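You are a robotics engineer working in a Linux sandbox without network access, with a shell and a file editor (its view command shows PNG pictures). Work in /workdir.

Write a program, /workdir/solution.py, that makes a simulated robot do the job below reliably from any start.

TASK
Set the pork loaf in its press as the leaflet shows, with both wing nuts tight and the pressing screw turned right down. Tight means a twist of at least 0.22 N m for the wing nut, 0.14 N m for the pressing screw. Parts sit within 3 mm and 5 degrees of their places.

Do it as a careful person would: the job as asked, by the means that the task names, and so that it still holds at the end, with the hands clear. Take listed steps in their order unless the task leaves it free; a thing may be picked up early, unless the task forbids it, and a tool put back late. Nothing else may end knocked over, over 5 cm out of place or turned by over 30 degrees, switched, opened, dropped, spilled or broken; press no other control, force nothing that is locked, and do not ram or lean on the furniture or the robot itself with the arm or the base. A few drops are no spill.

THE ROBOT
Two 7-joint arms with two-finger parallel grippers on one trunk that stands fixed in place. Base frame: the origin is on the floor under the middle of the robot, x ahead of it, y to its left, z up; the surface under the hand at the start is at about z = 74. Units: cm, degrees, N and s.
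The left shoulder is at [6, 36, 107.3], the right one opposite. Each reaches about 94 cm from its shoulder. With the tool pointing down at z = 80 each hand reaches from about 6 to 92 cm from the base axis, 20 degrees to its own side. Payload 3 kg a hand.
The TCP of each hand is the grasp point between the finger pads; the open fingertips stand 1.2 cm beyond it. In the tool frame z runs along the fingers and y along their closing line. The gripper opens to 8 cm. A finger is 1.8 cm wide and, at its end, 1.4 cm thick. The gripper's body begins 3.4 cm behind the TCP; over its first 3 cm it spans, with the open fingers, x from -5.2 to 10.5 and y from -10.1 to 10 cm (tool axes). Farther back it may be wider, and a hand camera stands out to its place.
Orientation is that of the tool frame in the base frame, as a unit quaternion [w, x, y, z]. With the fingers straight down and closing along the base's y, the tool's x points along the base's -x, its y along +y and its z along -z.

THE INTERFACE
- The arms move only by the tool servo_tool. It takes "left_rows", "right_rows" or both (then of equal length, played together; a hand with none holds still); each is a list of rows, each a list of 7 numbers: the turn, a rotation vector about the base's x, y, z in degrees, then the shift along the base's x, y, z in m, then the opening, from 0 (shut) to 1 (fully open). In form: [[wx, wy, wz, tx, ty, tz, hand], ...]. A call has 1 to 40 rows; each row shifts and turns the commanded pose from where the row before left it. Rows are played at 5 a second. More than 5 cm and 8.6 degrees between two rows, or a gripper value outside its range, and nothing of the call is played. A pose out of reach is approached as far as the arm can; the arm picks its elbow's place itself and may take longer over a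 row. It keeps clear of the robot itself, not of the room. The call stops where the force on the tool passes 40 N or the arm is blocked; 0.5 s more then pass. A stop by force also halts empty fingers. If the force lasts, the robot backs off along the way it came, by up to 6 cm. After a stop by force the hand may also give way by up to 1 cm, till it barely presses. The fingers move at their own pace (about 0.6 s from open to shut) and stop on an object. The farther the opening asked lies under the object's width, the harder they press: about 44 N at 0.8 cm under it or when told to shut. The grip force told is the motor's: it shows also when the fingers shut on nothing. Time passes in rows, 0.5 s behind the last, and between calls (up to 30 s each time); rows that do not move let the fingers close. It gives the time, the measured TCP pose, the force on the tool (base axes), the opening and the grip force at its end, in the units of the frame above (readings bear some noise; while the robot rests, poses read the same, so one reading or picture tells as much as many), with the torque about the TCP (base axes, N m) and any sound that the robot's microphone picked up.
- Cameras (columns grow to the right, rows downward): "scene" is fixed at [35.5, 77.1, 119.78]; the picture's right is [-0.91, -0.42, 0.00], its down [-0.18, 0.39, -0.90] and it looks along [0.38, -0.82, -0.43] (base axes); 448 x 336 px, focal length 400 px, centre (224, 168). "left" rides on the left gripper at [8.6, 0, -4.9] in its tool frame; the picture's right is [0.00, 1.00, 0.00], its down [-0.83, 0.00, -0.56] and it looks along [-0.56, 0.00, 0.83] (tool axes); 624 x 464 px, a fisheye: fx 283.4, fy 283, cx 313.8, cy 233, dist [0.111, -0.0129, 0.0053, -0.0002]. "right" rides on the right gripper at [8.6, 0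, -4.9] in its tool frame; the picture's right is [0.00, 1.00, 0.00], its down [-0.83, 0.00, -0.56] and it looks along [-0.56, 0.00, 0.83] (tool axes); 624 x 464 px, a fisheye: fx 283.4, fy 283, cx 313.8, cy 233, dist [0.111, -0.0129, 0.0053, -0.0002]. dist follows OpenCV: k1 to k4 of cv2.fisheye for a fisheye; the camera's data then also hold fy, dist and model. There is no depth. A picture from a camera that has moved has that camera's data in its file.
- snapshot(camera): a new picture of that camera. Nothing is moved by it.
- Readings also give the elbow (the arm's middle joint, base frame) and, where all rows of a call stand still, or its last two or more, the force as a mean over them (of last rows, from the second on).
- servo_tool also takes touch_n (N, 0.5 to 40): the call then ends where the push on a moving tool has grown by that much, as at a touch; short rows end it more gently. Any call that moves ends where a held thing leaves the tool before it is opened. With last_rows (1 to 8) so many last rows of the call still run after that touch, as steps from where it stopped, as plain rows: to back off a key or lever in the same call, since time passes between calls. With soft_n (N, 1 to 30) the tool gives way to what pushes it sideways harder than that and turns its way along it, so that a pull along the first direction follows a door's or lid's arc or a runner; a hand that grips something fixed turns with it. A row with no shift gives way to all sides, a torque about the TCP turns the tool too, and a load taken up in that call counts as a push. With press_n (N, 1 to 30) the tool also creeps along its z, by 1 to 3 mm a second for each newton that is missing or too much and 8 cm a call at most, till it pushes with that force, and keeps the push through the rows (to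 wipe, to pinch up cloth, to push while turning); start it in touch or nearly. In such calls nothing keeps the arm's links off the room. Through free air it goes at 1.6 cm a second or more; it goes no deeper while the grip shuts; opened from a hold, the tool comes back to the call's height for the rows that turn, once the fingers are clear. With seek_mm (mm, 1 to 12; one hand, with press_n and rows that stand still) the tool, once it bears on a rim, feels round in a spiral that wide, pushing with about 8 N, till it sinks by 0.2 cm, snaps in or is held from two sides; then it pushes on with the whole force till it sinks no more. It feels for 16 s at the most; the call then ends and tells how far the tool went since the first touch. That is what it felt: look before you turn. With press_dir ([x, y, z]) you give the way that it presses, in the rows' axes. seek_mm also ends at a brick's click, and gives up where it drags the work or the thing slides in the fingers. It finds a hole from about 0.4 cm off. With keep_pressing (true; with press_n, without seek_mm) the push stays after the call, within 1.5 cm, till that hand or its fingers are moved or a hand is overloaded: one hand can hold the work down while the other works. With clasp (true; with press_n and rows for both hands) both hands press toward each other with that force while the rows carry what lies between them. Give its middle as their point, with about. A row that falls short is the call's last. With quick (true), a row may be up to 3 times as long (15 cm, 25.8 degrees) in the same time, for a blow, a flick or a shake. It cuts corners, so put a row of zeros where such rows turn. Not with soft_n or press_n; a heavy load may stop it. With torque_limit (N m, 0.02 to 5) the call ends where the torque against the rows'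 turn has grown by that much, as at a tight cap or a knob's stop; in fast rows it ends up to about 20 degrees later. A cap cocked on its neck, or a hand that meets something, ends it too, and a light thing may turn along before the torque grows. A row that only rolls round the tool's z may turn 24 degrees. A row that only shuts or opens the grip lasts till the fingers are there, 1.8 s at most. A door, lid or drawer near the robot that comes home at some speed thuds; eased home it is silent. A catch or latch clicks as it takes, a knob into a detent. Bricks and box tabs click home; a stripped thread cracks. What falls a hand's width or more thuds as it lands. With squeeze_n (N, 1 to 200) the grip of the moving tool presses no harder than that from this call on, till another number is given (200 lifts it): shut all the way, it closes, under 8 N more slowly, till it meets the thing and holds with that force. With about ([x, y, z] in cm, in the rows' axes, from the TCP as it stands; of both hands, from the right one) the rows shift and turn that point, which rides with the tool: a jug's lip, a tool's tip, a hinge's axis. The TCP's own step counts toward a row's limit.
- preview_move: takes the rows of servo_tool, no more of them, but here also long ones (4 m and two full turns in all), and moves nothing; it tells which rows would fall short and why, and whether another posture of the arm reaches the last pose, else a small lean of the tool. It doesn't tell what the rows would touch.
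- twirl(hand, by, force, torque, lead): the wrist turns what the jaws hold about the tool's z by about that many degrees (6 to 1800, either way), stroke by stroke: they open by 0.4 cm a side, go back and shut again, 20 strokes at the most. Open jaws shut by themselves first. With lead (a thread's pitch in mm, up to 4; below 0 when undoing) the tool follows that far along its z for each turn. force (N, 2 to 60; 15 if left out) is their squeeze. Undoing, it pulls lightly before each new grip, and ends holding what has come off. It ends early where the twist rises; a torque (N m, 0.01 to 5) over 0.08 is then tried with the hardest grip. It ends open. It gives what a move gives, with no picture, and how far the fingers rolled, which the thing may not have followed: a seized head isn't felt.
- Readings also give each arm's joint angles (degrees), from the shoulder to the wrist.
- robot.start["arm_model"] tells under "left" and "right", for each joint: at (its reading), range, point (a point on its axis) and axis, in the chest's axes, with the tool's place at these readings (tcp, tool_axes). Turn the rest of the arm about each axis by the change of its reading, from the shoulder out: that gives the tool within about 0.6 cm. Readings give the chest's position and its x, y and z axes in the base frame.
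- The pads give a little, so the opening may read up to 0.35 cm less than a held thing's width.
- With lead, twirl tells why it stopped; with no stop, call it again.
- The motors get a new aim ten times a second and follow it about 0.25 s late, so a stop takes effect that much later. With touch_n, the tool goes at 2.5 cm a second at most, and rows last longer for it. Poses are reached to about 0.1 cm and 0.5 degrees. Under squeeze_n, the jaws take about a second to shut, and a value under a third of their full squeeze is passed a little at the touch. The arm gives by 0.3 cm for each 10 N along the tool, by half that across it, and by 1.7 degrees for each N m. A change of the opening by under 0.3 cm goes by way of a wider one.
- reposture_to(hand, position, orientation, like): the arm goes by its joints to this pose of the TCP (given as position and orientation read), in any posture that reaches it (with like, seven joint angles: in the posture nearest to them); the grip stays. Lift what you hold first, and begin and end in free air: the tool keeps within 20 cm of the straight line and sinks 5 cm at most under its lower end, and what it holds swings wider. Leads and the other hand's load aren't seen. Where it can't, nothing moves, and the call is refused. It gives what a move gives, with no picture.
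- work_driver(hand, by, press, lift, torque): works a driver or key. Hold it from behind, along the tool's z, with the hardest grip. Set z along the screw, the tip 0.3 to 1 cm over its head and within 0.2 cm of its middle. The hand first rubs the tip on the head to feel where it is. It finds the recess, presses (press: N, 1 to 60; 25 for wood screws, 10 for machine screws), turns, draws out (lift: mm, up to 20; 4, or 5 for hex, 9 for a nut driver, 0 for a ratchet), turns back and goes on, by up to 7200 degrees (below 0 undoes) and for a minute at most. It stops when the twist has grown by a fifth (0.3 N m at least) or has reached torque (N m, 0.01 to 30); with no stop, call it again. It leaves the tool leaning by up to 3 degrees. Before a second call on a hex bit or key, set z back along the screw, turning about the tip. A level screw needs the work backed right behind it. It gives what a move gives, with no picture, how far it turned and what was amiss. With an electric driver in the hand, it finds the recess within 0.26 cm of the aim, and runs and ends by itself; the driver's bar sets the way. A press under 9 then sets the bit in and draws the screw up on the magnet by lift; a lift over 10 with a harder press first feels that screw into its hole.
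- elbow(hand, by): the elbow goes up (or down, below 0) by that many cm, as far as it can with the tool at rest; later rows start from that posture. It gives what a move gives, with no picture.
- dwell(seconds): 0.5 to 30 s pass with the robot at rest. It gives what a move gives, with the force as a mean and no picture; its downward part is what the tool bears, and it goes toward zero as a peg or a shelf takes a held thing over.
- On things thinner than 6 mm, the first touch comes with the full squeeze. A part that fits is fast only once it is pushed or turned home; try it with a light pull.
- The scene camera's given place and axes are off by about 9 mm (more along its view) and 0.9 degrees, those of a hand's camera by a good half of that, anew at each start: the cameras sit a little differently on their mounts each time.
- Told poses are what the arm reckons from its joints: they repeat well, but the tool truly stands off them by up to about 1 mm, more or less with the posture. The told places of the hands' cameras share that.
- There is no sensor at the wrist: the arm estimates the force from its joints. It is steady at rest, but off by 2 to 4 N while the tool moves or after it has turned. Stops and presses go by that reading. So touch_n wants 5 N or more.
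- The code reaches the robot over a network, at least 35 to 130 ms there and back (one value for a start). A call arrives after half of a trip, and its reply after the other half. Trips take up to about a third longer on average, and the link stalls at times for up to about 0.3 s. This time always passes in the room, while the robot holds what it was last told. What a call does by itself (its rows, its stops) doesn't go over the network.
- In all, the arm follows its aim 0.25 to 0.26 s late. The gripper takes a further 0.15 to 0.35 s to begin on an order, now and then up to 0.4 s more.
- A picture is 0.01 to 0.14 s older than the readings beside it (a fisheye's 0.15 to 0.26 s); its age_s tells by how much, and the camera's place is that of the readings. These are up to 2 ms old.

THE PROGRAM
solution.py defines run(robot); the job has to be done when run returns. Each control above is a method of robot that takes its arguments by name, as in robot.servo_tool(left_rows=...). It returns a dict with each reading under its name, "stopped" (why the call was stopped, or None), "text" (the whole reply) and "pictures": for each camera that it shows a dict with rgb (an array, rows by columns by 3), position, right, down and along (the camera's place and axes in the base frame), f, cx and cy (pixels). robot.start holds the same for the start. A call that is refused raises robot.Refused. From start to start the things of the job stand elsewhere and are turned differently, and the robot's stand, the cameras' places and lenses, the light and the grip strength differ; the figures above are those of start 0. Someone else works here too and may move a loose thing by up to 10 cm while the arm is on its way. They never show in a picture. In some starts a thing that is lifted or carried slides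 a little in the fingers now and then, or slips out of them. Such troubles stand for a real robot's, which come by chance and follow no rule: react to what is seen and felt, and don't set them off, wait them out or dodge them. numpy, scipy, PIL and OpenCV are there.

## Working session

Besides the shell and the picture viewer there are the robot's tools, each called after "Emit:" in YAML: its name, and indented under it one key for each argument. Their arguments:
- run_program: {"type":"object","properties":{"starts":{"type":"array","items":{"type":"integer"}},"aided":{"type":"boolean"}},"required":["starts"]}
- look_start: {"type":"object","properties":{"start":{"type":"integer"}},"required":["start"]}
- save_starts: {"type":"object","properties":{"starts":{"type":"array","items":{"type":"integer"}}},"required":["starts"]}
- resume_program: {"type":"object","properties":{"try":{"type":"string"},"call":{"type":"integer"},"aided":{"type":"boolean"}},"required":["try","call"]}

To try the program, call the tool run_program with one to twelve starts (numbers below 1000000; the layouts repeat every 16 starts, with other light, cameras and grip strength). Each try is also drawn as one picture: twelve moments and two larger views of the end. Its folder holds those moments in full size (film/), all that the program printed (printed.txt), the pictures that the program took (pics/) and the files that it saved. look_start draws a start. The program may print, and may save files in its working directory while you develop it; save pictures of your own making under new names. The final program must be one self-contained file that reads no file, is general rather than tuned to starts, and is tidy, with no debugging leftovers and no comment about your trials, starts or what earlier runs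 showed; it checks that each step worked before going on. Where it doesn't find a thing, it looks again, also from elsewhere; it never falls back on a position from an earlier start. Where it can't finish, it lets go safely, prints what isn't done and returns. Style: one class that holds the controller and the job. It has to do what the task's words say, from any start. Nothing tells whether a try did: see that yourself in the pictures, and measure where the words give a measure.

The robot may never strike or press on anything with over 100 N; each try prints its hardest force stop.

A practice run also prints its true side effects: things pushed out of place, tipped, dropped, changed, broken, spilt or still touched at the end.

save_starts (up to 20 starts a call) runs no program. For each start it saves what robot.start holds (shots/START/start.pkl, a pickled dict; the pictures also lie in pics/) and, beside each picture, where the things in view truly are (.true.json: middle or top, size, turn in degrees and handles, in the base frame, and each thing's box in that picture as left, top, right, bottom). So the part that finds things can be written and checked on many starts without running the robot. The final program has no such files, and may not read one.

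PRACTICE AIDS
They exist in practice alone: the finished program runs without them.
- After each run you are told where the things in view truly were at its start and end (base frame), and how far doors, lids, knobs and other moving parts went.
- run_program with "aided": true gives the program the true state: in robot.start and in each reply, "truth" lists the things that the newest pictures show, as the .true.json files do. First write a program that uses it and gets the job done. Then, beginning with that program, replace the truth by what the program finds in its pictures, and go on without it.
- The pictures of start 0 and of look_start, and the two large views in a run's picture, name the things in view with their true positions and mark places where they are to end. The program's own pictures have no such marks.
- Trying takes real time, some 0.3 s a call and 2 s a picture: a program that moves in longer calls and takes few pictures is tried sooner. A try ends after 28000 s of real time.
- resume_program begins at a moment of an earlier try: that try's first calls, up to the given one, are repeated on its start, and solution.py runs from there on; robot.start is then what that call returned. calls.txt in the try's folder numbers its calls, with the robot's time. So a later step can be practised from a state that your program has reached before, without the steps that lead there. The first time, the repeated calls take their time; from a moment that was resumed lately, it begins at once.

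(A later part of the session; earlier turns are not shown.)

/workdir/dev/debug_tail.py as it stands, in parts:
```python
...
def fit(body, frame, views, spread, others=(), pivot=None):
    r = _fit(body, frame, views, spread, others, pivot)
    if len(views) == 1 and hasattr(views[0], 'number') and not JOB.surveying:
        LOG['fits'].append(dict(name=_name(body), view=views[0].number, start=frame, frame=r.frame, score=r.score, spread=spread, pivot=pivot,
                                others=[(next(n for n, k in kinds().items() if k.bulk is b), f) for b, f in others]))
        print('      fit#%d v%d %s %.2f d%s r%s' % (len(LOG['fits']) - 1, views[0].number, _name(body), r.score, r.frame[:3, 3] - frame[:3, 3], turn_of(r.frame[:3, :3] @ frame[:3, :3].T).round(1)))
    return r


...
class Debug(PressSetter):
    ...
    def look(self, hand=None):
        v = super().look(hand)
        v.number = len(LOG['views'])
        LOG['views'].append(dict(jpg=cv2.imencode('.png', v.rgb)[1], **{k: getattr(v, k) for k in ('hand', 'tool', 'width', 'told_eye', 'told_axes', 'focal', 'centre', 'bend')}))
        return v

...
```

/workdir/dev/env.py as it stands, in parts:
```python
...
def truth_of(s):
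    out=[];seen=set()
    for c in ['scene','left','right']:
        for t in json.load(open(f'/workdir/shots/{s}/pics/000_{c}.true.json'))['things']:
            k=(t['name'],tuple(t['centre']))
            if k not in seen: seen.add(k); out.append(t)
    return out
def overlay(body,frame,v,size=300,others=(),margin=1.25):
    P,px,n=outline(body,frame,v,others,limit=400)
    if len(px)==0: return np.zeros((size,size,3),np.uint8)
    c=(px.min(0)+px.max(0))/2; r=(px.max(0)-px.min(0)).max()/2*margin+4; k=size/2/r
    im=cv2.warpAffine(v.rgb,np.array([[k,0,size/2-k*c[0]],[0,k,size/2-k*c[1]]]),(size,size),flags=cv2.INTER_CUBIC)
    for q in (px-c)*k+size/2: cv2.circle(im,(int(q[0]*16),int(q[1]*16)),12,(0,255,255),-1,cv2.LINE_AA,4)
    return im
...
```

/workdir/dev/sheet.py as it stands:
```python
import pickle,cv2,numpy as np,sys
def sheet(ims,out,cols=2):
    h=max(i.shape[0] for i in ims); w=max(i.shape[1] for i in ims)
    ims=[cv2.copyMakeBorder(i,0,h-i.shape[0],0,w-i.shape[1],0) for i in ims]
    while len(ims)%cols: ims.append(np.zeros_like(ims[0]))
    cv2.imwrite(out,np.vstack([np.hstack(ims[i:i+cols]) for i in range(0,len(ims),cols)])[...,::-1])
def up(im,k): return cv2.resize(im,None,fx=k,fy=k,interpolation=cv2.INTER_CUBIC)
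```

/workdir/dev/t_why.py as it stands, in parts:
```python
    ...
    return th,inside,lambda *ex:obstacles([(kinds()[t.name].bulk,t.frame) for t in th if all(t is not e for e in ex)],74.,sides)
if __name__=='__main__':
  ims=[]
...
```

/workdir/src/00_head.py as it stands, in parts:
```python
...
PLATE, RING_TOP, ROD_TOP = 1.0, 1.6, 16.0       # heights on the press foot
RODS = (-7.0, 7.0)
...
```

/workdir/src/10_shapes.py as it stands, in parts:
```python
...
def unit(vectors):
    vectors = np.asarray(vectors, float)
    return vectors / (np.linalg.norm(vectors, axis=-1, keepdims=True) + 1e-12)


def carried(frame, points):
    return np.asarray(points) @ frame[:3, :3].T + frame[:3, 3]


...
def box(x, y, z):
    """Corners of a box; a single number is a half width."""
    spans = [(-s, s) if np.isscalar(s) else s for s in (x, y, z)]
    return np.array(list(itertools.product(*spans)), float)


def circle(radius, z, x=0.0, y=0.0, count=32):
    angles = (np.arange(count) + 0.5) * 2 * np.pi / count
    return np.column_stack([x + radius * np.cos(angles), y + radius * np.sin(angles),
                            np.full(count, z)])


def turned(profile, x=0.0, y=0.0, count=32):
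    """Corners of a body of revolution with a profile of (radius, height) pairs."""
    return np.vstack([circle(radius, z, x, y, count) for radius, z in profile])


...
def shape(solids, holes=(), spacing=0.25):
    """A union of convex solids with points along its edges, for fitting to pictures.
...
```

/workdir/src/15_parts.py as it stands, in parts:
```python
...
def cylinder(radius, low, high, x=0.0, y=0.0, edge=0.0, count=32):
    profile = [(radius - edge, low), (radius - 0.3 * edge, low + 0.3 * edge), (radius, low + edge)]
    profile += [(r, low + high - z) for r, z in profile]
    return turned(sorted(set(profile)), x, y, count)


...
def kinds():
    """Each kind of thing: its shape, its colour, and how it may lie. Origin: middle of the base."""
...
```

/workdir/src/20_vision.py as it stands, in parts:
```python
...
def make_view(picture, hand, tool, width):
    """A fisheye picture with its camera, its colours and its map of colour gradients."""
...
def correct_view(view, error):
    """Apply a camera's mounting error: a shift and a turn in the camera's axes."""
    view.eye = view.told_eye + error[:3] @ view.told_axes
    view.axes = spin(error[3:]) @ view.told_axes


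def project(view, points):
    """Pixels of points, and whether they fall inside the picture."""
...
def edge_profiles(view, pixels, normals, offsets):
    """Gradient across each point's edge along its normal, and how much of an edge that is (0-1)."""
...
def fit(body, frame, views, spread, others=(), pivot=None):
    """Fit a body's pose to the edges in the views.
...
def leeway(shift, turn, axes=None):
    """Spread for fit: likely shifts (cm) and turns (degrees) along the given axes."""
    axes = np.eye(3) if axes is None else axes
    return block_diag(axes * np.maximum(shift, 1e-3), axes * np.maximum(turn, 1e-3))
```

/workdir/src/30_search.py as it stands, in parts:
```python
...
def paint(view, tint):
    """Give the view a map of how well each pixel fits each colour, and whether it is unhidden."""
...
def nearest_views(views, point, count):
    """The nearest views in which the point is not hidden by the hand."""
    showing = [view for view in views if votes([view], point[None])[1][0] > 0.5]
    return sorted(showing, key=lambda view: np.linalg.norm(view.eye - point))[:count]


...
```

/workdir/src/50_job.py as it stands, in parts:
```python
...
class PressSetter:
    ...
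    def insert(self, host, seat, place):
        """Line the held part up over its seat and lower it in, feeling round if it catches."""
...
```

```bash
cd /workdir && cat src/40_arms.py src/45_plans.py; ls runs/007_start9 runs/007_start9/film; head -60 runs/007_start9/calls.txt
```

```text
# ---------------------------------------------------------------- what the arms can reach

def tool_pose(position, yaw=0.0, pitch=0.0):
    """A pose of the tool; with no yaw and pitch its fingers point down and close along y."""
    return pose(position, about_z(yaw) @ about_y(pitch) @ DOWN)


def lean_of(tools):
    return np.degrees(np.arccos(np.clip(-tools[..., 2, 2], -1, 1)))


def posture(hand, tools):
    """The arm's posture, elbow up, at tool poses; usable tells whether it can take them."""
    point, z = tools[..., :3, 3], tools[..., :3, 2]
    shoulder = SHOULDER * [1, SIDE[hand], 1]
    forearm = unit(point - 20.7 * z - shoulder) - [0, 0, 0.5]
    for _ in range(3):
        inward = unit(z * (forearm * z).sum(-1, keepdims=True) - forearm)
        wrist = point - 20.7 * z + 8.8 * inward
        reach = np.linalg.norm(wrist - shoulder, axis=-1, keepdims=True)
        out = (wrist - shoulder) / reach
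        up = unit([0, 0, 1] - out * out[..., 2:])
        bend = np.arccos(np.clip((reach ** 2 + 39.3 ** 2 - 32.7 ** 2) / (2 * reach * 39.3), -1, 1))
        elbow = wrist - 39.3 * (out * np.cos(bend) - up * np.sin(bend))
        forearm = out * np.cos(bend + 0.21) - up * np.sin(bend + 0.21)
    hinge = np.cross(z, inward)
    twist = np.arctan2((tools[..., :3, 0] * hinge).sum(-1), (tools[..., :3, 0] * inward).sum(-1))
    twist = wrapped(45 - SIDE[hand] * np.degrees(twist)) - 45
    upright = (hinge * np.cross(up, out)).sum(-1)
    usable = ((reach[..., 0] < REACH) & (reach[..., 0] > 30) & (abs(twist + 45) < 154)
              & ((forearm * z).sum(-1) < 0.97) & (upright > 0.3) & (lean_of(tools) < 66))
    return Record(wrist=wrist, elbow=elbow, hinge=hinge, twist=twist, reach=reach[..., 0],
                  usable=usable, outward=out)


def route(hand, start, goal):
    """Tool poses from start to goal on a straight line, with the wrist turning the way it can."""
    ends = np.array([start, goal])
    leans = np.array([turn_of(swing([0, 0, -1], tool[:3, 2])) for tool in ends])
    yaws = heading((spin(-leans) @ ends[:, :3, :3] @ DOWN)[..., 0])
    bearings = heading(ends[:, :3, 3] - SHOULDER * [1, SIDE[hand], 1])
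    expected = np.diff(SIDE[hand] * posture(hand, ends).twist + bearings)[0]
    turn = expected + wrapped(yaws[1] - yaws[0] - expected)
    shares = np.linspace(0, 1, 41)[:, None]
    tools = np.tile(np.eye(4), (len(shares), 1, 1))
    tools[:, :3, :3] = (spin(leans[0] + shares * (leans[1] - leans[0]))
                        @ spin((yaws[0] + shares * turn) * [0, 0, 1]) @ DOWN)
    tools[:, :3, 3] = start[:3, 3] + shares * (goal[:3, 3] - start[:3, 3])
    return tools


def within_reach(hand, tools):
    """The poses drawn toward the shoulder where they are too far from it."""
    arm, tools = posture(hand, tools), tools.copy()
    tools[..., :2, 3] -= arm.outward[..., :2] * np.maximum(arm.reach - REACH, 0)[..., None]
    return tools


def steps_along(tools, stride, turn=8.0):
    """Turns and shifts that follow a path at an even pace, starting and ending gently."""
    rotations = Rotation.from_matrix(tools[:, :3, :3])
    turns = np.degrees((rotations[1:] * rotations[:-1].inv()).magnitude())
    lengths = np.linalg.norm(np.diff(tools[:, :3, 3], axis=0), axis=1)
    progress = np.r_[0, np.cumsum(np.maximum(lengths / stride, turns / turn) + 1e-6)]
    paces = np.ones(int(progress[-1]) + 1)
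    if len(paces) > 2:
        paces = np.r_[0.5, paces[1:], 0.5]
    marks = np.r_[0, np.cumsum(paces)] / paces.sum() * progress[-1]
    marks[-1] = progress[-1]
    rotations = Slerp(progress, rotations)(marks)
    places = np.column_stack([np.interp(marks, progress, axis) for axis in tools[:, :3, 3].T])
    return np.hstack([(rotations[1:] * rotations[:-1].inv()).as_rotvec(degrees=True),
                      np.diff(places, axis=0) / 100])


# ---------------------------------------------------------------- room for the hand

def skin(solids, pitch):
    """Points all over the surface of convex solids."""
    body, points = shape(solids, spacing=pitch), []
    for corners, planes in zip(solids, body.planes):
        spans = [np.linspace(low, high, int((high - low) / pitch) + 2)
                 for low, high in zip(corners.min(0), corners.max(0))]
        cloud = np.array(np.meshgrid(*spans)).reshape(3, -1).T
        gaps = (cloud @ planes[:, :3].T + planes[:, 3]).max(1)
        points.append(cloud[(gaps < 0.01) & (gaps > -0.6 * pitch)])
    return np.vstack([body.corners, body.points, *points]).astype(np.float32)


@functools.cache
def palm_points():
    """The gripper without its fingers: body, wrist, counterweight, camera and its strut."""
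    wrist = np.vstack([cylinder(4.5, -15.5, -10.5, count=16), box(2.3, (0, 9.2), (-13.5, -10.5))])
    strut = np.vstack([box((2, 2.1), 0.6, (-9.8, -8.3)), box((8, 8.1), 0.6, (-7.2, -5.8))])
    return skin([box(2.2, 10.2, (-11, -3.35)), cylinder(3.3, -10.5, -8.3, count=12), wrist, strut,
                 box((-5.3, -2.2), 1.7, (-8.2, -4.0)), box((7.6, 11), 1.5, (-7, -3.1))], 0.7)


@functools.cache
def finger_points(opening):
    upper = np.vstack([box(1, (0.2, 1.6), (-1.1, -1)), box(1.05, (0.9, 2.7), (-3.4, -2.4))])
    finger = skin([box(0.9, (0, 1.42), (-1, FINGERTIP)), upper], 0.45) + [0, opening / 2, 0]
    return np.vstack([finger, finger * [1, -1, 1]]).astype(np.float32)


def height_map(bodies, table, pitch):
    """The height of what stands on the table, given as pairs of a shape and its pose."""
    places = grid(pitch)
    heights = np.full(places.shape[:2], table, np.float32)
    for body, frame in bodies:
        for corners, planes in zip(body.solids, body.planes):
            x, y = cells_of(carried(frame, corners), pitch)
            window = np.s_[x.min():x.max() + 1, y.min():y.max() + 1]
            planes = planes @ inverse(frame)
            rising = planes[:, 2] >= 0
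            slopes = np.where(rising, 1, -1) * np.maximum(abs(planes[:, 2]), 1e-6)
            levels = -(places[window] @ planes[:, :2].T + planes[:, 3]) / slopes
            top = levels[..., rising].min(-1)
            solid = top >= levels[..., ~rising].max(-1)
            heights[window] = np.maximum(heights[window], np.where(solid, top, table))
    return heights


def obstacles(bodies, table, sides):
    """Height maps, widened by each of MARGINS and for the arm; beside the table all is wall."""
    heights, across = height_map(bodies, table, 0.2), grid(0.2)[0, :, 1]
    heights[:, (across < sides[0]) | (across > sides[1])] = table + 27
    widened = [cv2.dilate(heights, cv2.getStructuringElement(
        cv2.MORPH_ELLIPSE, (2 * round(margin / 0.2) + 1,) * 2)) for margin in MARGINS]
    radii = np.hypot(*np.mgrid[-6:7, -6:7])
    arm = ndimage.grey_dilation(ndimage.maximum_filter(heights, 5)[::5, ::5], footprint=radii <= 6,
                                structure=np.sqrt(np.maximum(36 - radii ** 2, 0)))
    return Record(widened=widened, arm=arm)


def headroom(heights, tools, points):
    """How far points that ride with the tool stay above a height map, for each tool pose."""
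    placed = points @ tools[:, :3, :3].transpose(0, 2, 1).astype(np.float32)
    placed += tools[:, None, :3, 3]
    return (placed[..., 2] - heights[cells_of(placed, 0.2)]).min(1)


def arm_headroom(maps, hand, tools):
    arm = posture(hand, tools)
    head = tools[:, :3, 3] - 20.7 * tools[:, :3, 2]
    balls = [head + share * (arm.wrist - head) for share in (0, 0.5)]
    balls += [arm.wrist + offset * arm.hinge for offset in (3.5, 7)]
    balls += [arm.wrist + share * (arm.elbow - arm.wrist) for share in np.arange(0, 0.8, 0.08)]
    balls = np.array(balls)
    return (balls[..., 2] - maps.arm[cells_of(balls, 1.0)]).min(0)


def crowding(maps, hand, tools, opening):
    """A cost for how near the hand comes to things at each pose; infinite where it would touch."""
    costs = np.where(posture(hand, tools).usable, 0.0, np.inf)
    costs[arm_headroom(maps, hand, tools) < 0.3] = np.inf
    for points, gap, prices in ((finger_points(round(opening, 1)), 0.08, (np.inf, 1, 0.5, 0, 0)),
                                (palm_points(), 0.25, (np.inf, np.inf, 3, 1.2, 0.4))):
        doubtful = np.flatnonzero(np.isfinite(costs))
        for heights, price in list(zip(maps.widened, prices))[::-1]:
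            if price and len(doubtful):
                doubtful = doubtful[headroom(heights, tools[doubtful], points) < gap]
                costs[doubtful] += price
    return costs


def strain(hand, tools):
    """A cost for leaning the tool, stretching the arm and twisting the wrist far."""
    arm = posture(hand, tools)
    return ((lean_of(tools) / 22) ** 2 + 1.5 * ramp(arm.reach, REACH - 3, REACH)
            + 0.2 * ((arm.twist + 45) / 150) ** 2)


# ---------------------------------------------------------------- choosing grips and places

# Where each part is gripped: yaw of the jaws, x and height of the point, width there, how much
# higher the hand may stay to keep off what is below, and a price.
GRIP_POINTS = dict(
    mould=[(0, 0, 7.3, 5.76, 0, 0), (0, 0, 8.2, 5.76, 0, 0.6), (0, 0, 5.5, 5.76, 0, 1)],
    loaf=[(0, 0, z, 4.76, 0, price) for z, price in ((4.5, 0), (6, 0), (7, 0.3), (7.4, 2))],
    plunger=[(0, 0, 2.1, 1.74, 0.6, 0), (0, 0, 2.7, 1.74, 0, 0.8)],
    tube=[(0, 0, z, 1.78, 0.8, price) for z, price in ((11, 0), (11.7, 1), (8, 1))],
    bar=[(0, x, 1.4, 2.8, 0.4, 0.9 * abs(x)) for x in (0, -2, 2, -4, 4, -6, 6)],
    nut=[(90, 0, 1.85, 4.15, 0.7, 0), (0, 0, 1.4, 1.8, 0.45, 2)],
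    screw=[(0, 0, 5.2, 1.4, 0.3, 0), (90, 0, 5.3, 5.2, 0.85, 1), (0, 0, 3.3, 1.8, 0.8, 2)])
# How far above its seat a part may be let go, to slide the rest of the way.
SLIDE = dict(mould=0, loaf=3.5, plunger=0.9, tube=1.0, bar=0, nut=0, screw=0)
# How each part can be put down on the way, with the number of spots to try for that.
UPRIGHT = [(np.eye(3), 6)]
LYING = [(rotation, 2) for rotation in rests((90, 180, 45))]
FLAT = [(rotation, 3) for rotation in rests((0, 180, 45))]
STOPOVERS = dict(mould=UPRIGHT + LYING, loaf=UPRIGHT + LYING, tube=UPRIGHT + LYING, plunger=UPRIGHT,
                 bar=FLAT, nut=FLAT, screw=[(rotation, 2) for rotation in rests((97, 360, 45))])


def spun(frame, step):
    """The frame turned about its own z by each multiple of the step."""
    return np.array([frame @ pose(rotation=about_z(yaw)) for yaw in range(0, 360, step)])


def twins(name, frame):
    """The poses in which a part looks the same as in this one."""
    frames = spun(frame, 10 if name in ("mould", "loaf", "plunger", "tube") else 180)
    if name in ("mould", "loaf", "tube", "bar"):
        flip = pose(2 * kinds()[name].body.middle, about_x(180))
        frames = np.concatenate([frames, frames @ flip])
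    return frames


@functools.cache
def grips(name):
    """The ways to hold a part, cheapest first. A skew grip is good only for moving it aside."""
    body, ways = kinds()[name].body, []
    near_palm = palm_points()[palm_points()[:, 2] > -6.5]
    skews = (0, -11, 11, -21, 21) if name == "bar" else (0,)
    pitches = range(-30, 31, 10) if name == "bar" else range(-130, 131, 10)
    for (yaw, x, z, width, spare, price), pitch, skew, play in itertools.product(
            GRIP_POINTS[name], pitches, skews, (1.5, 0.8)):
        tool = tool_pose((x, 0, z), yaw, pitch) @ pose(rotation=about_x(skew))
        opening = round(width + play + abs(skew) / 50, 1)
        if (gap_to(body, carried(tool, finger_points(opening))).min() > 0.2
                and gap_to(body, carried(tool, near_palm)).min() > 0.3):
            price += abs(skew) / 4 + min(1, abs(pitch) / 50) + 2 * (1.5 - play)
            ways.append(Record(tool=tool, width=width, opening=opening, skew=skew, spare=spare,
                               price=price))
    return sorted(ways, key=lambda way: way.price)


def best_pick(maps, hand, name, frame, grip):
    """The cheapest tool pose that takes the part with this grip, and its cost."""
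    tools = twins(name, frame) @ grip.tool
    tools = tools[posture(hand, tools).usable & posture(hand, raised(tools, 5)).usable]
    if not len(tools):
        return None, np.inf
    rise = (0.2 - headroom(maps.widened[1], tools, finger_points(grip.opening))).clip(0, grip.spare)
    tools = raised(tools, rise)
    costs = strain(hand, tools) + 3 * rise + crowding(maps, hand, tools, grip.opening)
    return tools[costs.argmin()], costs.min()


def best_place(maps, hand, place, tool_in_part, width):
    """The cheapest of a place's poses for a part held so, with how far above it to let go."""
    tools = place.frames @ tool_in_part
    hovering = raised(tools, place.depth + 1.5)
    usable = posture(hand, tools).usable & posture(hand, hovering).usable
    frames, tools, hovering = place.frames[usable], tools[usable], hovering[usable]
    if not len(tools):
        return Record(cost=np.inf)
    opening = min(8.0, round(width + 1.0, 1))
    rise = np.maximum(0.2 - headroom(maps.widened[0], tools, finger_points(opening)),
                      0.4 - headroom(maps.widened[1], tools, palm_points())).clip(0, place.slide)
    costs = (np.maximum(strain(hand, tools), strain(hand, hovering)) + 0.3 * rise
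             + crowding(maps, hand, raised(tools, rise), opening))
    best = costs.argmin()
    return Record(cost=costs[best], frame=frames[best], rise=rise[best], opening=opening)


def best_carry(maps, name, frame, place, bound=np.inf):
    """The cheapest way for one hand to take a part from its pose to a place, or None."""
    best = None
    for (number, grip), hand in itertools.product(enumerate(grips(name)), HANDS):
        if grip.price < bound and not (grip.skew and place.final):
            if (number, hand) not in place.costs:
                place.costs[number, hand] = best_place(maps, hand, place, grip.tool, grip.width).cost
            cost = grip.price + place.costs[number, hand] + place.spent.get((number, hand), 0)
            tool, more = best_pick(maps, hand, name, frame, grip) if cost < bound else (None, 0)
            if cost + more < bound:
                bound = cost + more
                best = Record(cost=bound, hand=hand, grip=grip, tool=tool, place=place,
                              key=(number, hand))
    return best


def make_place(frames, depth=0.0, slide=0.0, final=False):
    """Equally good poses for a part, how deep it goes in there, and how far it may slide in."""
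    return Record(frames=frames, depth=depth, slide=slide, final=final, costs={}, spent={})


def stopovers(maps, inside, name):
    """Roomy level places, best within both arms' reach, where a part can be gripped anew."""
    kind, places, found = kinds()[name], grid(0.5), []
    heights = maps.widened[0][cells_of(places, 0.2)]
    level = ndimage.maximum_filter(heights, 3) - ndimage.minimum_filter(heights, 3) < 0.1
    level &= (inside > 0.5) & (heights < heights.min() + BOARD + 0.3)
    room = np.pad(0.5 * ndimage.distance_transform_edt(level), 30)
    farthest = np.hypot(places[..., 0] - SHOULDER[0], abs(places[..., 1]) + SHOULDER[1])
    for rotation, count in STOPOVERS[name]:
        cover = carried(resting(kind, rotation, (0, 0, 0)), kind.body.points)[:, :2]
        margin = np.min([room[x:x + len(level), y:y + level.shape[1]]
                         for x, y in np.unique((cover * 2).round().astype(int) + 30, axis=0)], 0)
        merit = np.where(margin > 0.9, np.minimum(margin, 4) - 0.3 * (farthest - 74).clip(0), -99)
        for _ in range(count):
            cell = np.unravel_index(merit.argmax(), merit.shape)
            if merit[cell] > -99:
                frame = resting(kind, rotation, [*places[cell], heights[cell]])
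                found.append(make_place(twins(name, frame), slide=1.0))
                merit[np.linalg.norm(places - places[cell], axis=-1) < 8] = -99
    return found


def plan_carry(maps, inside, name, frame, place):
    """The next carry toward the place: straight there if that is easy enough, else to a stopover."""
    best = best_carry(maps, name, frame, place)
    bound = best.cost - STOPOVER_PRICE if best else np.inf
    for stop in stopovers(maps, inside, name) if bound > 1 else []:
        onward = best_carry(maps, name, stop.frames[0], place, bound)
        later = onward.cost if onward else 40 + 20 * (stop.frames[0][2, 2] < 0.5)
        first = best_carry(maps, name, frame, stop, bound - later) if later < bound else None
        if first:
            best, bound = first, first.cost + later
    return best


def shortfall(frames):
    """A cost for how far the press's rods and middle lie from where upright tools reach easily."""
    points = frames[:, None, :2, 3] + np.array([*RODS, 0])[:, None] * frames[:, None, :2, 0]
    far = np.array([np.linalg.norm(points - SHOULDER[:2] * [1, side], axis=-1) for side in (1, -1)])
    return (0.2 * (far - 75.5).clip(0, 12) ** 2).sum((0, 2)) + 100 * (far.min(0) - 77.5).clip(0).sum(1)


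def slid(frame, moves):
    """The frame after each of these moves along x and y and about the vertical."""
    frames = shifted([frame] * len(moves), moves * [1, 1, 0])
    frames[:, :3, :3] = spin(moves * [0, 0, 1]) @ frame[:3, :3]
    return frames


def pick_cost(maps, name, frame):
    """What the cheapest way to pick a part up costs."""
    best = 50.0
    for grip, hand in itertools.product(grips(name), HANDS):
        if grip.price < best:
            best = min(best, grip.price + best_pick(maps, hand, name, frame, grip)[1])
    return best


def plan_drag(maps_for, inside, foot, parts):
    """How to slide the foot, held by its ring, to where the arms work better; None if it may stay.

    maps_for(thing, frame) gives the obstacles without that thing and with the foot in that pose.
    """
    def burden(frame):
        return sum(pick_cost(maps_for(part, frame), part.name, part.frame) for part in near)

    near = [part for part in parts if abs(part.frame[1, 3] - foot.frame[1, 3]) < 22]
    around, maps, start = maps_for(foot, foot.frame), maps_for(None, foot.frame), foot.frame
    moves = np.mgrid[-20:5:1.0, -12:13:1.0, -80:81:10.0].reshape(3, -1).T
    costs = shortfall(slid(start, moves)) + np.linalg.norm(moves * [0.1, 0.1, 0.02], axis=1)
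    plate = skin([box(9.5, 5, (0.2, 0.3))], 0.9)
    holds = np.array([tool_pose((0, 0, PLATE + FINGERTIP + 0.12), yaw, pitch)
                      for yaw in range(0, 360, 6) for pitch in (0, -8, 8)])
    prices = [(price, hand, number) for hand in HANDS for number, price in enumerate(
        crowding(maps, hand, start @ holds, 8.0) + strain(hand, start @ holds)) if price < np.inf]
    best, bound, tried = None, shortfall(start[None])[0] + burden(start) - DRAG_PRICE, []
    for cost, move in zip(np.sort(costs), moves[np.argsort(costs)]):
        if cost > bound or len(tried) == 25:
            break
        path = slid(start, np.outer(np.linspace(0, 1, 9), move))
        if (any(np.linalg.norm((move - other) * [1, 1, 0.1]) < 2.5 for other in tried)
                or inside[cells_of(carried(path[-1], plate), 0.5)].min() < 0.5
                or headroom(around.widened[2], path[-1:], plate).min() < -0.05
                or headroom(around.widened[1], path[1:], plate).min() < -0.05):
            continue
        tried.append(move)
        for price, hand, number in sorted(prices)[:12]:
            tools = path @ holds[number]
            if (np.isfinite(crowding(around, hand, tools, 8.0)).all()
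                    and abs(np.diff(posture(hand, tools).twist)).max() < 90):
                total = cost + burden(path[-1])
                if total < bound:
                    best, bound = Record(hand=hand, move=move, hold=holds[number], price=price), total
                break
    return best
runs/007_start9:
calls.txt
film
film.png
log.pkl
pics
printed.txt
solution.py

runs/007_start9/film:
00_0s.png
01_59s.png
02_81s.png
03_108s.png
04_137s.png
05_182s.png
06_214s.png
07_279s.png
08_359s.png
09_450s.png
10_530s.png
11_656s.png
1 2.4 s servo_tool
2 2.4 s snapshot
3 2.5 s snapshot
4 4.5 s servo_tool
5 4.5 s snapshot
6 4.6 s snapshot
7 8.2 s servo_tool
8 8.2 s snapshot
9 8.3 s snapshot
10 10.9 s servo_tool
11 11.0 s snapshot
12 11.1 s snapshot
13 14.8 s servo_tool
14 14.9 s snapshot
15 15.0 s snapshot
16 19.4 s servo_tool
17 19.4 s snapshot
18 19.5 s snapshot
19 22.7 s servo_tool
20 22.7 s snapshot
21 25.9 s servo_tool
22 25.9 s snapshot
23 59.3 s servo_tool
24 59.3 s snapshot
25 60.2 s servo_tool
26 67.0 s servo_tool
27 68.1 s servo_tool
28 71.0 s servo_tool
29 71.8 s servo_tool
30 73.6 s servo_tool
31 76.2 s servo_tool
32 77.7 s servo_tool
33 80.7 s servo_tool
34 80.7 s snapshot
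35 85.1 s servo_tool
36 89.7 s servo_tool
37 89.7 s snapshot
38 90.5 s servo_tool
39 93.3 s servo_tool
40 95.0 s servo_tool
41 97.0 s servo_tool
42 102.4 s servo_tool
43 102.4 s snapshot
44 104.3 s servo_tool
45 104.4 s snapshot
46 105.9 s servo_tool
47 108.2 s servo_tool
48 109.1 s servo_tool
49 110.2 s servo_tool
50 110.3 s snapshot
51 111.4 s servo_tool
52 113.5 s servo_tool
53 114.5 s servo_tool
54 116.6 s servo_tool
55 116.7 s snapshot
56 121.4 s servo_tool
57 121.5 s snapshot
58 122.3 s servo_tool
59 124.6 s servo_tool
60 126.3 s servo_tool
```

```bash
cd /workdir && cat > dev/logs.py <<'E'
from env import *
def load(run):
    L=pickle.load(open(glob.glob('/workdir/runs/%s*/log.pkl'%run)[0],'rb')); return L
def view(L,n):
    d=L['views'][n]; rgb=cv2.imdecode(d['jpg'],1)
    pic=dict(rgb=rgb,right=d['told_axes'][0],down=d['told_axes'][1],along=d['told_axes'][2],position=d['told_eye'],f=d['focal'][0],fy=d['focal'][1],cx=d['centre'][0],cy=d['centre'][1],dist=d['bend'][::-1][1:])
    v=make_view(pic,d['hand'],d['tool'],d['width']); correct_view(v,L['mounts'][d['hand']]); paint(v,L['tints'][d['hand']]); return v
def show_fit(L,k,size=440,margin=1.25):
    f=L['fits'][k]; v=view(L,f['view']); others=[(kinds()[n].bulk,fr) for n,fr in f['others']]
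    im=overlay(kinds()[f['name']].body,f['frame'],v,size,others,margin); cv2.putText(im,'#%d v%d %s %.2f'%(k,f['view'],f['name'],f['score']),(3,14),0,.5,(255,255,0),1); return im
if __name__=='__main__':
    L=load(sys.argv[1]); ims=[]
    for a in sys.argv[2:]:
        ims.append(view(L,int(a[1:])).rgb if a[0]=='v' else show_fit(L,int(a)))
    sheet(ims,'/workdir/v/a.png',2 if sys.argv[2][0]=='v' else 3)
E
cd dev && python3 logs.py 007 v18 v20 v39 v43
```

```text
(no output)
```

View /workdir/v/a.png

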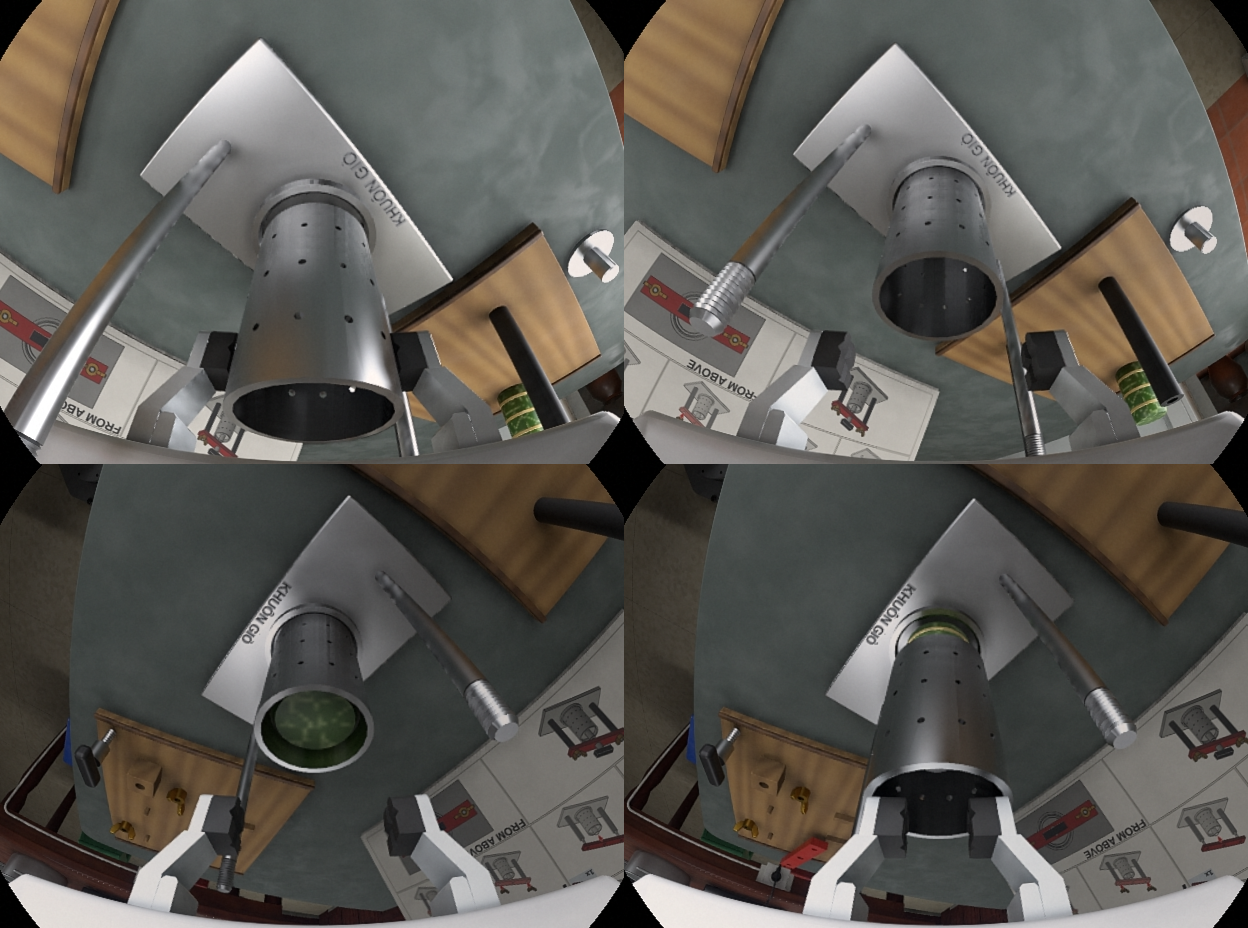

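```bash
cd /workdir/dev && python3 - <<'E'
from env import *
for t in truth_of(9): print({k:v for k,v in t.items() if k!='box'})
E
cd /workdir; ls runs/006*; sed -n 1,60p runs/006*/printed.txt | cut -c1-220
```

```text
{'name': 'press foot', 'centre': [74.5, -3.0, 82.0], 'size': [19.0, 10.0, 16.0], 'yaw': -94.0, 'tilt': 0, 'foot_top_z': [74.0, 90.0]}
{'name': 'steel mould', 'centre': [61.5, -4.0, 78.5], 'size': [5.8, 5.7, 9.0], 'yaw': 106.0, 'tilt': 0, 'foot_top_z': [74.0, 83.0]}
{'name': 'wrapped pork loaf', 'centre': [72.0, 36.1, 78.7], 'size': [4.8, 4.8, 7.8], 'yaw': 41.0, 'tilt': 0, 'foot_top_z': [74.8, 82.6]}
{'name': 'press plunger', 'centre': [56.8, 17.4, 75.5], 'size': [5.0, 5.0, 3.0], 'yaw': 160.0, 'tilt': 0, 'foot_top_z': [74.0, 77.0]}
{'name': 'cross bar', 'centre': [70.7, -47.0, 76.0], 'size': [17.6, 2.8, 1.2], 'yaw': -99.0, 'tilt': 2, 'foot_top_z': [75.0, 76.9]}
{'name': 'spacer tube', 'centre': [66.4, 15.5, 80.8], 'size': [1.8, 1.8, 12.0], 'yaw': -88.0, 'tilt': 0, 'foot_top_z': [74.8, 86.8]}
{'name': 'spacer tube', 'centre': [78.3, 15.9, 80.8], 'size': [1.8, 1.8, 12.0], 'yaw': -88.0, 'tilt': 0, 'foot_top_z': [74.8, 86.8]}
{'name': 'wing nut', 'centre': [66.7, -27.3, 75.9], 'size': [4.2, 1.8, 2.3], 'yaw': -55.0, 'tilt': 0, 'foot_top_z': [74.8, 77.1]}
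{'name': 'wing nut', 'centre': [60.7, -43.6, 75.9], 'size': [4.2, 1.8, 2.3], 'yaw': -168.0, 'tilt': 0, 'foot_top_z': [74.8, 77.1]}
{'name': 'pressing screw', 'centre': [57.3, -21.1, 77.8], 'size': [5.2, 1.8, 6.0], 'yaw': 104.0, 'tilt': 0, 'foot_top_z': [74.8, 80.7]}
{'name': 'bamboo board', 'centre': [72.0, 26.2, 75.9], 'size': [33.0, 25.0, 3.8], 'yaw': -88.0, 'tilt': 0, 'foot_top_z': [74.0, 77.8]}
{'name': 'bamboo board', 'centre': [69.4, -34.4, 75.7], 'size': [33.0, 25.0, 3.4], 'yaw': -83.0, 'tilt': 0, 'foot_top_z': [74.0, 77.4]}
calls.txt
film
film.png
pics
printed.txt
shots.pkl
solution.py
arr p [ 69.6  -34.13  84.01] rv [ -0.1   0.4 -64.1] F [-0.2, 0.7, 1.5] T 0.02 w 7.99 0.1 t 4.1  {}
zero p [ 69.58 -34.11  84.01] rv [ -0.1   0.2 -63.9] F [0.3, 0.8, 0.7] T -0.08 w 7.99 0.0 t 4.9  {}
zero p [ 69.58 -34.11  84.02] rv [ -0.1   0.2 -63.9] F [0.4, 0.9, 0.7] T -0.05 w 7.99 0.0 t 5.6  {}
+.03x p [ 69.64 -34.07  84.03] rv [ -0.1   0.2 -63.9] F [0.2, 0.5, 0.5] T -0.06 w 7.99 0.1 t 6.3  {}
+.03x p [ 69.65 -34.07  84.03] rv [ -0.1   0.2 -63.9] F [0.5, 0.6, 0.6] T -0.09 w 7.99 0.0 t 7.1  {}
+.03x p [ 69.65 -34.07  84.04] rv [ -0.1   0.2 -63.9] F [0.5, 0.7, 0.5] T -0.06 w 7.99 0.2 t 7.8  {}
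-.03x p [ 69.65 -34.07  84.03] rv [ -0.1   0.2 -63.9] F [0.6, 0.7, 0.4] T -0.07 w 7.99 0.0 t 8.6  {}
-.03x p [ 69.65 -34.07  84.04] rv [ -0.1   0.2 -63.9] F [0.8, 0.4, 0.6] T -0.08 w 7.99 0.0 t 9.3  {}
-.03x p [ 69.65 -34.07  84.04] rv [ -0.1   0.2 -63.9] F [0.4, 0.4, 0.6] T -0.09 w 7.99 0.0 t 10.1  {}
+.1y p [ 69.61 -33.95  84.02] rv [ -0.1   0.2 -63.9] F [1.0, 0.1, 0.9] T -0.06 w 7.99 0.0 t 10.8  {}
+.1y p [ 69.57 -33.87  84.03] rv [ -0.1   0.2 -63.9] F [1.0, -0.1, 1.1] T -0.08 w 7.99 0.0 t 11.6  {}
-.1y+.3rx p [ 69.63 -33.96  84.03] rv [ -0.1   0.2 -63.9] F [0.9, 0.3, 1.0] T -0.03 w 7.99 0.0 t 12.3  {}
-.1y+.3rx p [ 69.58 -34.03  84.03] rv [  0.7   0.4 -63.9] F [1.0, 0.9, 0.8] T -0.06 w 7.99 0.1 t 13.1  {}
{'stopped': None, 'text': 'right hand would fall short: row 3 (row 3: joint 7 at its end (1 is at the shoulder); short by 26.4 cm and 0.0 degrees; no clear posture reaches the last pose from here)', 'right hand would fal
{'stopped': None, 'text': 'every row is in reach', 'every row is in reach': '', 'pictures': {}}
at nut p [ 69.58 -34.08  76.6 ] rv [ -0.2   0.  -63.9] F [1.0, 0.8, 1.3] T 0.02 w 5.99 0.1 t 16.1  {}
close p [ 69.57 -34.08  76.58] rv [ -0.2   0.  -63.9] F [1.3, 0.9, 1.1] T -0.06 w 4.05 38.8 t 17.7  {}
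hover p [63.88 -8.21 92.6 ] rv [ -0.2  -0.2 150. ] F [-1.8, -0.9, -2.5] T 0.14 w 4.05 39.3 t 26.2  {}
hover p [63.94 -8.21 92.62] rv [  0.    0.2 150.3] F [-1.5, -0.2, -1.8] T 0.09 w 4.05 39.4 t 27.1  {}
hover p [63.94 -8.21 92.6 ] rv [  0.    0.2 149.7] F [-1.6, -0.2, -1.7] T 0.15 w 4.05 39.0 t 28.1  {}
touch p [63.97 -8.18 91.1 ] rv [  0.2   0.5 149.9] F [0.3, -0.2, 0.3] T 0.12 w 4.05 39.0 t 32.6 stopped in row 19 (right hand): the force on the tool changed by as much as was asked; the {}
turn p [63.98 -8.2  91.03] rv [  0.   -0.3 -30.1] F [1.5, -1.0, 4.7] T -0.16 w 4.05 38.9 t 35.6  {}
back p [63.94 -8.18 90.92] rv [  0.   -0.2 150.1] F [0.2, -2.6, -2.6] T 0.05 w 4.05 39.0 t 40.3  {}
turn p [63.99 -8.19 90.86] rv [ -0.1  -0.1 -29.9] F [-0.4, -1.3, 4.9] T -0.14 w 4.05 38.4 t 43.3  {}
back p [63.96 -8.18 90.6 ] rv [  0.   -0.3 150. ] F [0.8, -1.2, -0.7] T -0.1 w 4.07 39.1 t 48.6  {}
turn p [63.99 -8.2  90.54] rv [ -0.1  -0.1 -30.1] F [-0.3, -0.9, 7.3] T -0.16 w 4.07 39.1 t 51.6  {}
back p [63.97 -8.18 90.25] rv [  0.   -0.3 150.1] F [-0.9, -1.5, -2.1] T 0.01 w 4.05 38.6 t 56.9  {}
turn p [63.99 -8.2  90.2 ] rv [ -0.1  -0.1 -30.3] F [0.9, -0.7, 6.0] T -0.22 w 4.05 39.5 t 59.9  {}
back p [63.98 -8.19 89.93] rv [  0.   -0.3 149.7] F [-0.9, -1.0, -0.1] T -0.08 w 4.09 38.6 t 65.2  {}
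turn p [63.98 -8.23 89.85] rv [ -0.2  -0.3 -30.1] F [-0.7, -0.3, 4.1] T -0.24 w 4.09 39.5 t 68.2  {}
back p [63.96 -8.21 89.35] rv [  0.2   0.8 149.8] F [-1.4, -3.1, -5.3] T 0.05 w 1.76 38.6 t 74.0  {}
turn p [64.1  -8.45 88.41] rv [ -0.1  -0.7 -30.3] F [-1.7, -9.7, 4.0] T -0.19 w 1.73 39.5 t 76.9  {}
back p [63.97 -8.3  87.96] rv [ -0.2   0.  150. ] F [-1.7, -3.3, -1.1] T 0.11 w 1.73 38.7 t 82.7  {}
twirl p [64.28 -8.46 87.76] rv [  0.5  -0.6 -30.5] F [1.2, 0.2, 1.4] T -0.16 w 2.86 0.0 t 124.4  {}
]
left_mean force: [0.91, -0.38, -0.59]
left_wrist_torque: [0.11, -0.01, 0.22]
left_gripper_width: 7.99
left_grasp_force: 0.0
left_joint angles: [-3.3, -30.7, -6.0, 153.6, -3.7, 57.0, -6.5]
left_elbow: [-3.08, 36.32, 138.7]
right_position: [64.28, -8.46, 87.76]
right_orientation: [0.005, 0.263, 0.965, 0.004]
right_wrist_force: [1.2, 0.2, 1.4]
right_mean force: [0.95, 0.1, 1.46]
right_wrist_torque: [0.12, 0.07, -0.16]
right_gripper_width: 2.86
right_grasp_force: 0.0
right_joint angles: [26.9, 30.1, -1.8, 106.4, 1.3, 42.9, 55.0]
right_elbow: [26.61, -25.8, 130.5]
chest position: [0.01, 0.0, 107.29]
chest axes: [[1.0, 0.0, 0.0], [0.0, 1.0, 0.0], [0.0, 0.0, 1.0]]
fingers rolled: 720.0
strokes: 5
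go right [63.6 -1.2 75.5] -> [63.56, -1.21, 77.12] F [0.1, -0.5, 0.3] w 7.99 stopped in row 13 (right hand): the force on the tool changed by as much as was asked; the commanded pose now lies on the row's line, as far al
close p [63.55 -1.2  77.24] rv [ 0.2  0.  45. ] F [-0.4, 0.1, -0.2] T 0.05 w 0.0 27.8 t 136.8  {}
drag p [69.28 -1.26 77.34] rv [ 0.1 -0.6 65.1] F [-12.0, -5.0, 3.7] T -0.15 w 0.0 28.1 t 141.3  {}
drag p [73.81 -1.09 77.42] rv [-0.5 -0.2 79.4] F [-13.4, -3.8, 5.6] T -0.2 w 0.0 28.2 t 144.9  {}
open p [73.71 -1.22 77.37] rv [-0.9 -1.5 79.1] F [-1.2, -1.0, -1.5] T 0.03 w 7.99 0.0 t 148.2  {}
```

```bash
cd /workdir/dev && cat > t_foot.py <<'E'
from logs import *
L=load('007')
vs=[view(L,n) for n in (14,)]+[view(L,n) for n in range(14)]
f0=L['fits'][0]['frame'].copy(); 
near=nearest_views(vs,f0[:3,3],10)
def foot(lo,pl,rt,ro=3.4,ri=3.0,w=9.5,d=5):
    rod = [(0.38, pl), (0.38, ROD_TOP - 0.1), (0.28, ROD_TOP)]
    return shape([box(w, d, (lo, pl)), cylinder(ro, pl, rt)] + [turned(rod, x) for x in RODS], [(ri, 0, 0, rt, 1)])
for pl in (0.8,0.9,1.0,1.1,1.2,1.3):
    r=fit(shape([box(9.5,5,(0,pl))]),f0,near,leeway([.2,.2,.2],[.1,.1,1])); print('plate',pl,round(r.score,3),r.frame[:3,3])
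for rt in (1.4,1.6,1.8,2.0,2.2):
  for pl in (1.0,1.2):
    r=fit(foot(0,pl,rt),f0,near,leeway([.2,.2,.2],[.1,.1,1])); print('ring',pl,rt,round(r.score,3),r.frame[:3,3])
# circles
fr=r.frame.copy(); fr[2,3]=74
for rad in (2.9,3.0,3.1,3.2,3.3,3.4,3.5):
    row=[]
    for z in np.arange(0.8,2.4,0.1):
        P=carried(fr,circle(rad,z,count=100)); T=np.roll(P,1,0)-P; sc=[]
        for v in near:
            px,ins=project(v,P); t=project(v,P+.1*T)[0]-px; n=unit(t[:,::-1]*[1,-1])
            sl,w=edge_profiles(v,px,n,np.array([0.]))
            sc.append(np.minimum(sl[ins],20).mean())
        row.append(np.mean(sc))
    print(rad,np.round(row,1))
E
python3 t_foot.py; python3 - <<'E'
import sys; sys.path.insert(0,'/workdir/dev')
from logs import *
L=load('007'); ims=[]
for k in (0,2,10):
    ims.append(show_fit(L,k,600,0.8))
v=view(L,14); f=L['fits'][0]['frame']; px=project(v,carried(f,[0,0,1]))[0].astype(int); ims.append(up(v.rgb[px[1]-50:px[1]+50,px[0]-50:px[0]+50],6))
sheet(ims,'/workdir/v/a.png',2)
E
```

```text
plate 0.8 0.72 [74.38 -3.07 74.32]
plate 0.9 0.722 [74.37 -3.07 74.24]
plate 1.0 0.714 [74.37 -3.08 74.16]
plate 1.1 0.709 [74.37 -3.08 74.07]
plate 1.2 0.699 [74.37 -3.08 73.97]
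plate 1.3 0.69 [74.38 -3.07 73.86]
ring 1.0 1.4 0.668 [74.39 -3.03 74.11]
ring 1.2 1.4 0.662 [74.4  -3.   73.89]
ring 1.0 1.6 0.669 [74.38 -3.06 74.13]
ring 1.2 1.6 0.656 [74.4  -3.01 73.9 ]
ring 1.0 1.8 0.652 [74.38 -3.06 74.11]
ring 1.2 1.8 0.654 [74.39 -3.04 73.92]
ring 1.0 2.0 0.63 [74.39 -3.03 74.09]
ring 1.2 2.0 0.642 [74.39 -3.04 73.9 ]
ring 1.0 2.2 0.623 [74.4  -3.03 74.1 ]
ring 1.2 2.2 0.625 [74.4  -2.99 73.86]
2.9 [ 8.1  8.4  9.2 10.1 10.5 10.6 10.5 10.7 10.6 10.3 10.2  9.9  9.6  9.4  9.3  9.1]
3.0 [ 9.6 10.3 10.5 10.9 11.3 11.4 11.3 10.9 10.5 10.1  9.5  9.1  9.1  9.4  9.4  9.4]
3.1 [10.4 10.8 11.  11.  11.4 12.1 12.3 12.5 12.2 11.4 10.7 10.5 10.3 10.2  9.9  9.4]
3.2 [11.2 11.1 11.2 11.2 11.2 11.8 13.  13.3 13.  12.8 12.3 11.6 10.9 10.4  9.7  8.7]
3.3 [11.6 11.8 11.6 11.5 11.4 11.3 11.7 12.7 12.9 12.7 12.4 11.6 10.4  8.9  7.7  6.5]
3.4 [11.2 11.6 11.7 11.6 11.4 11.2 10.9 10.8 11.6 11.7 11.3 10.6  9.5  7.9  6.1  4.8]
3.5 [10.2 10.7 11.4 11.9 12.  11.5 10.6  9.4  8.8  9.2  9.3  9.   8.3  6.8  5.6  4.6]
```

View /workdir/v/a.png

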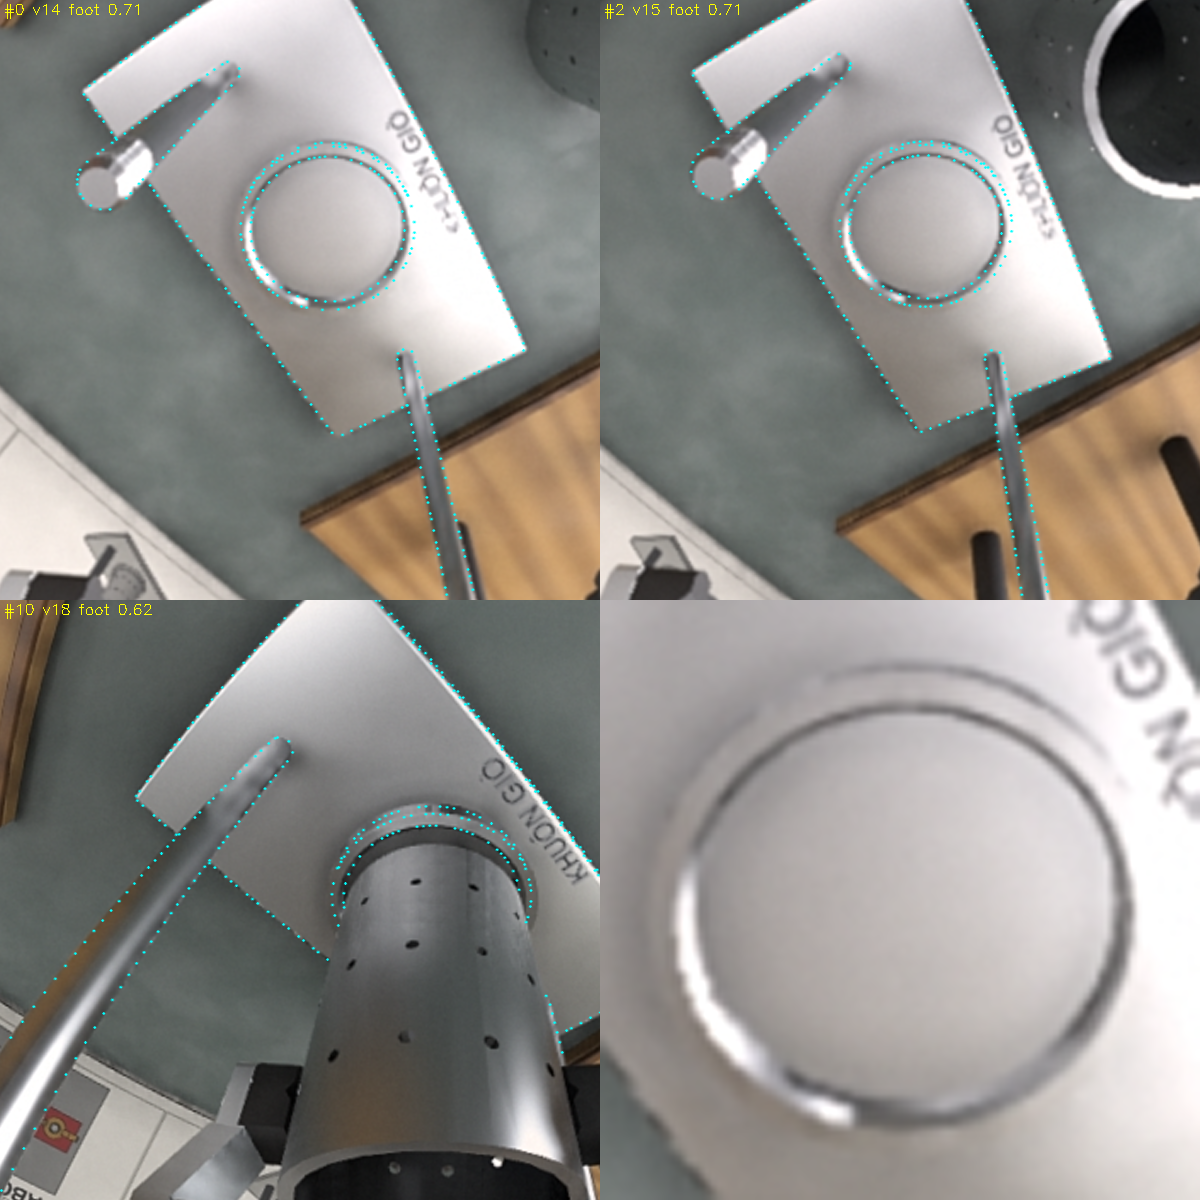

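```bash
cd /workdir/dev && python3 logs.py 007 16 17 18 22 26 27 30 24 4
```

```text
(no output)
```

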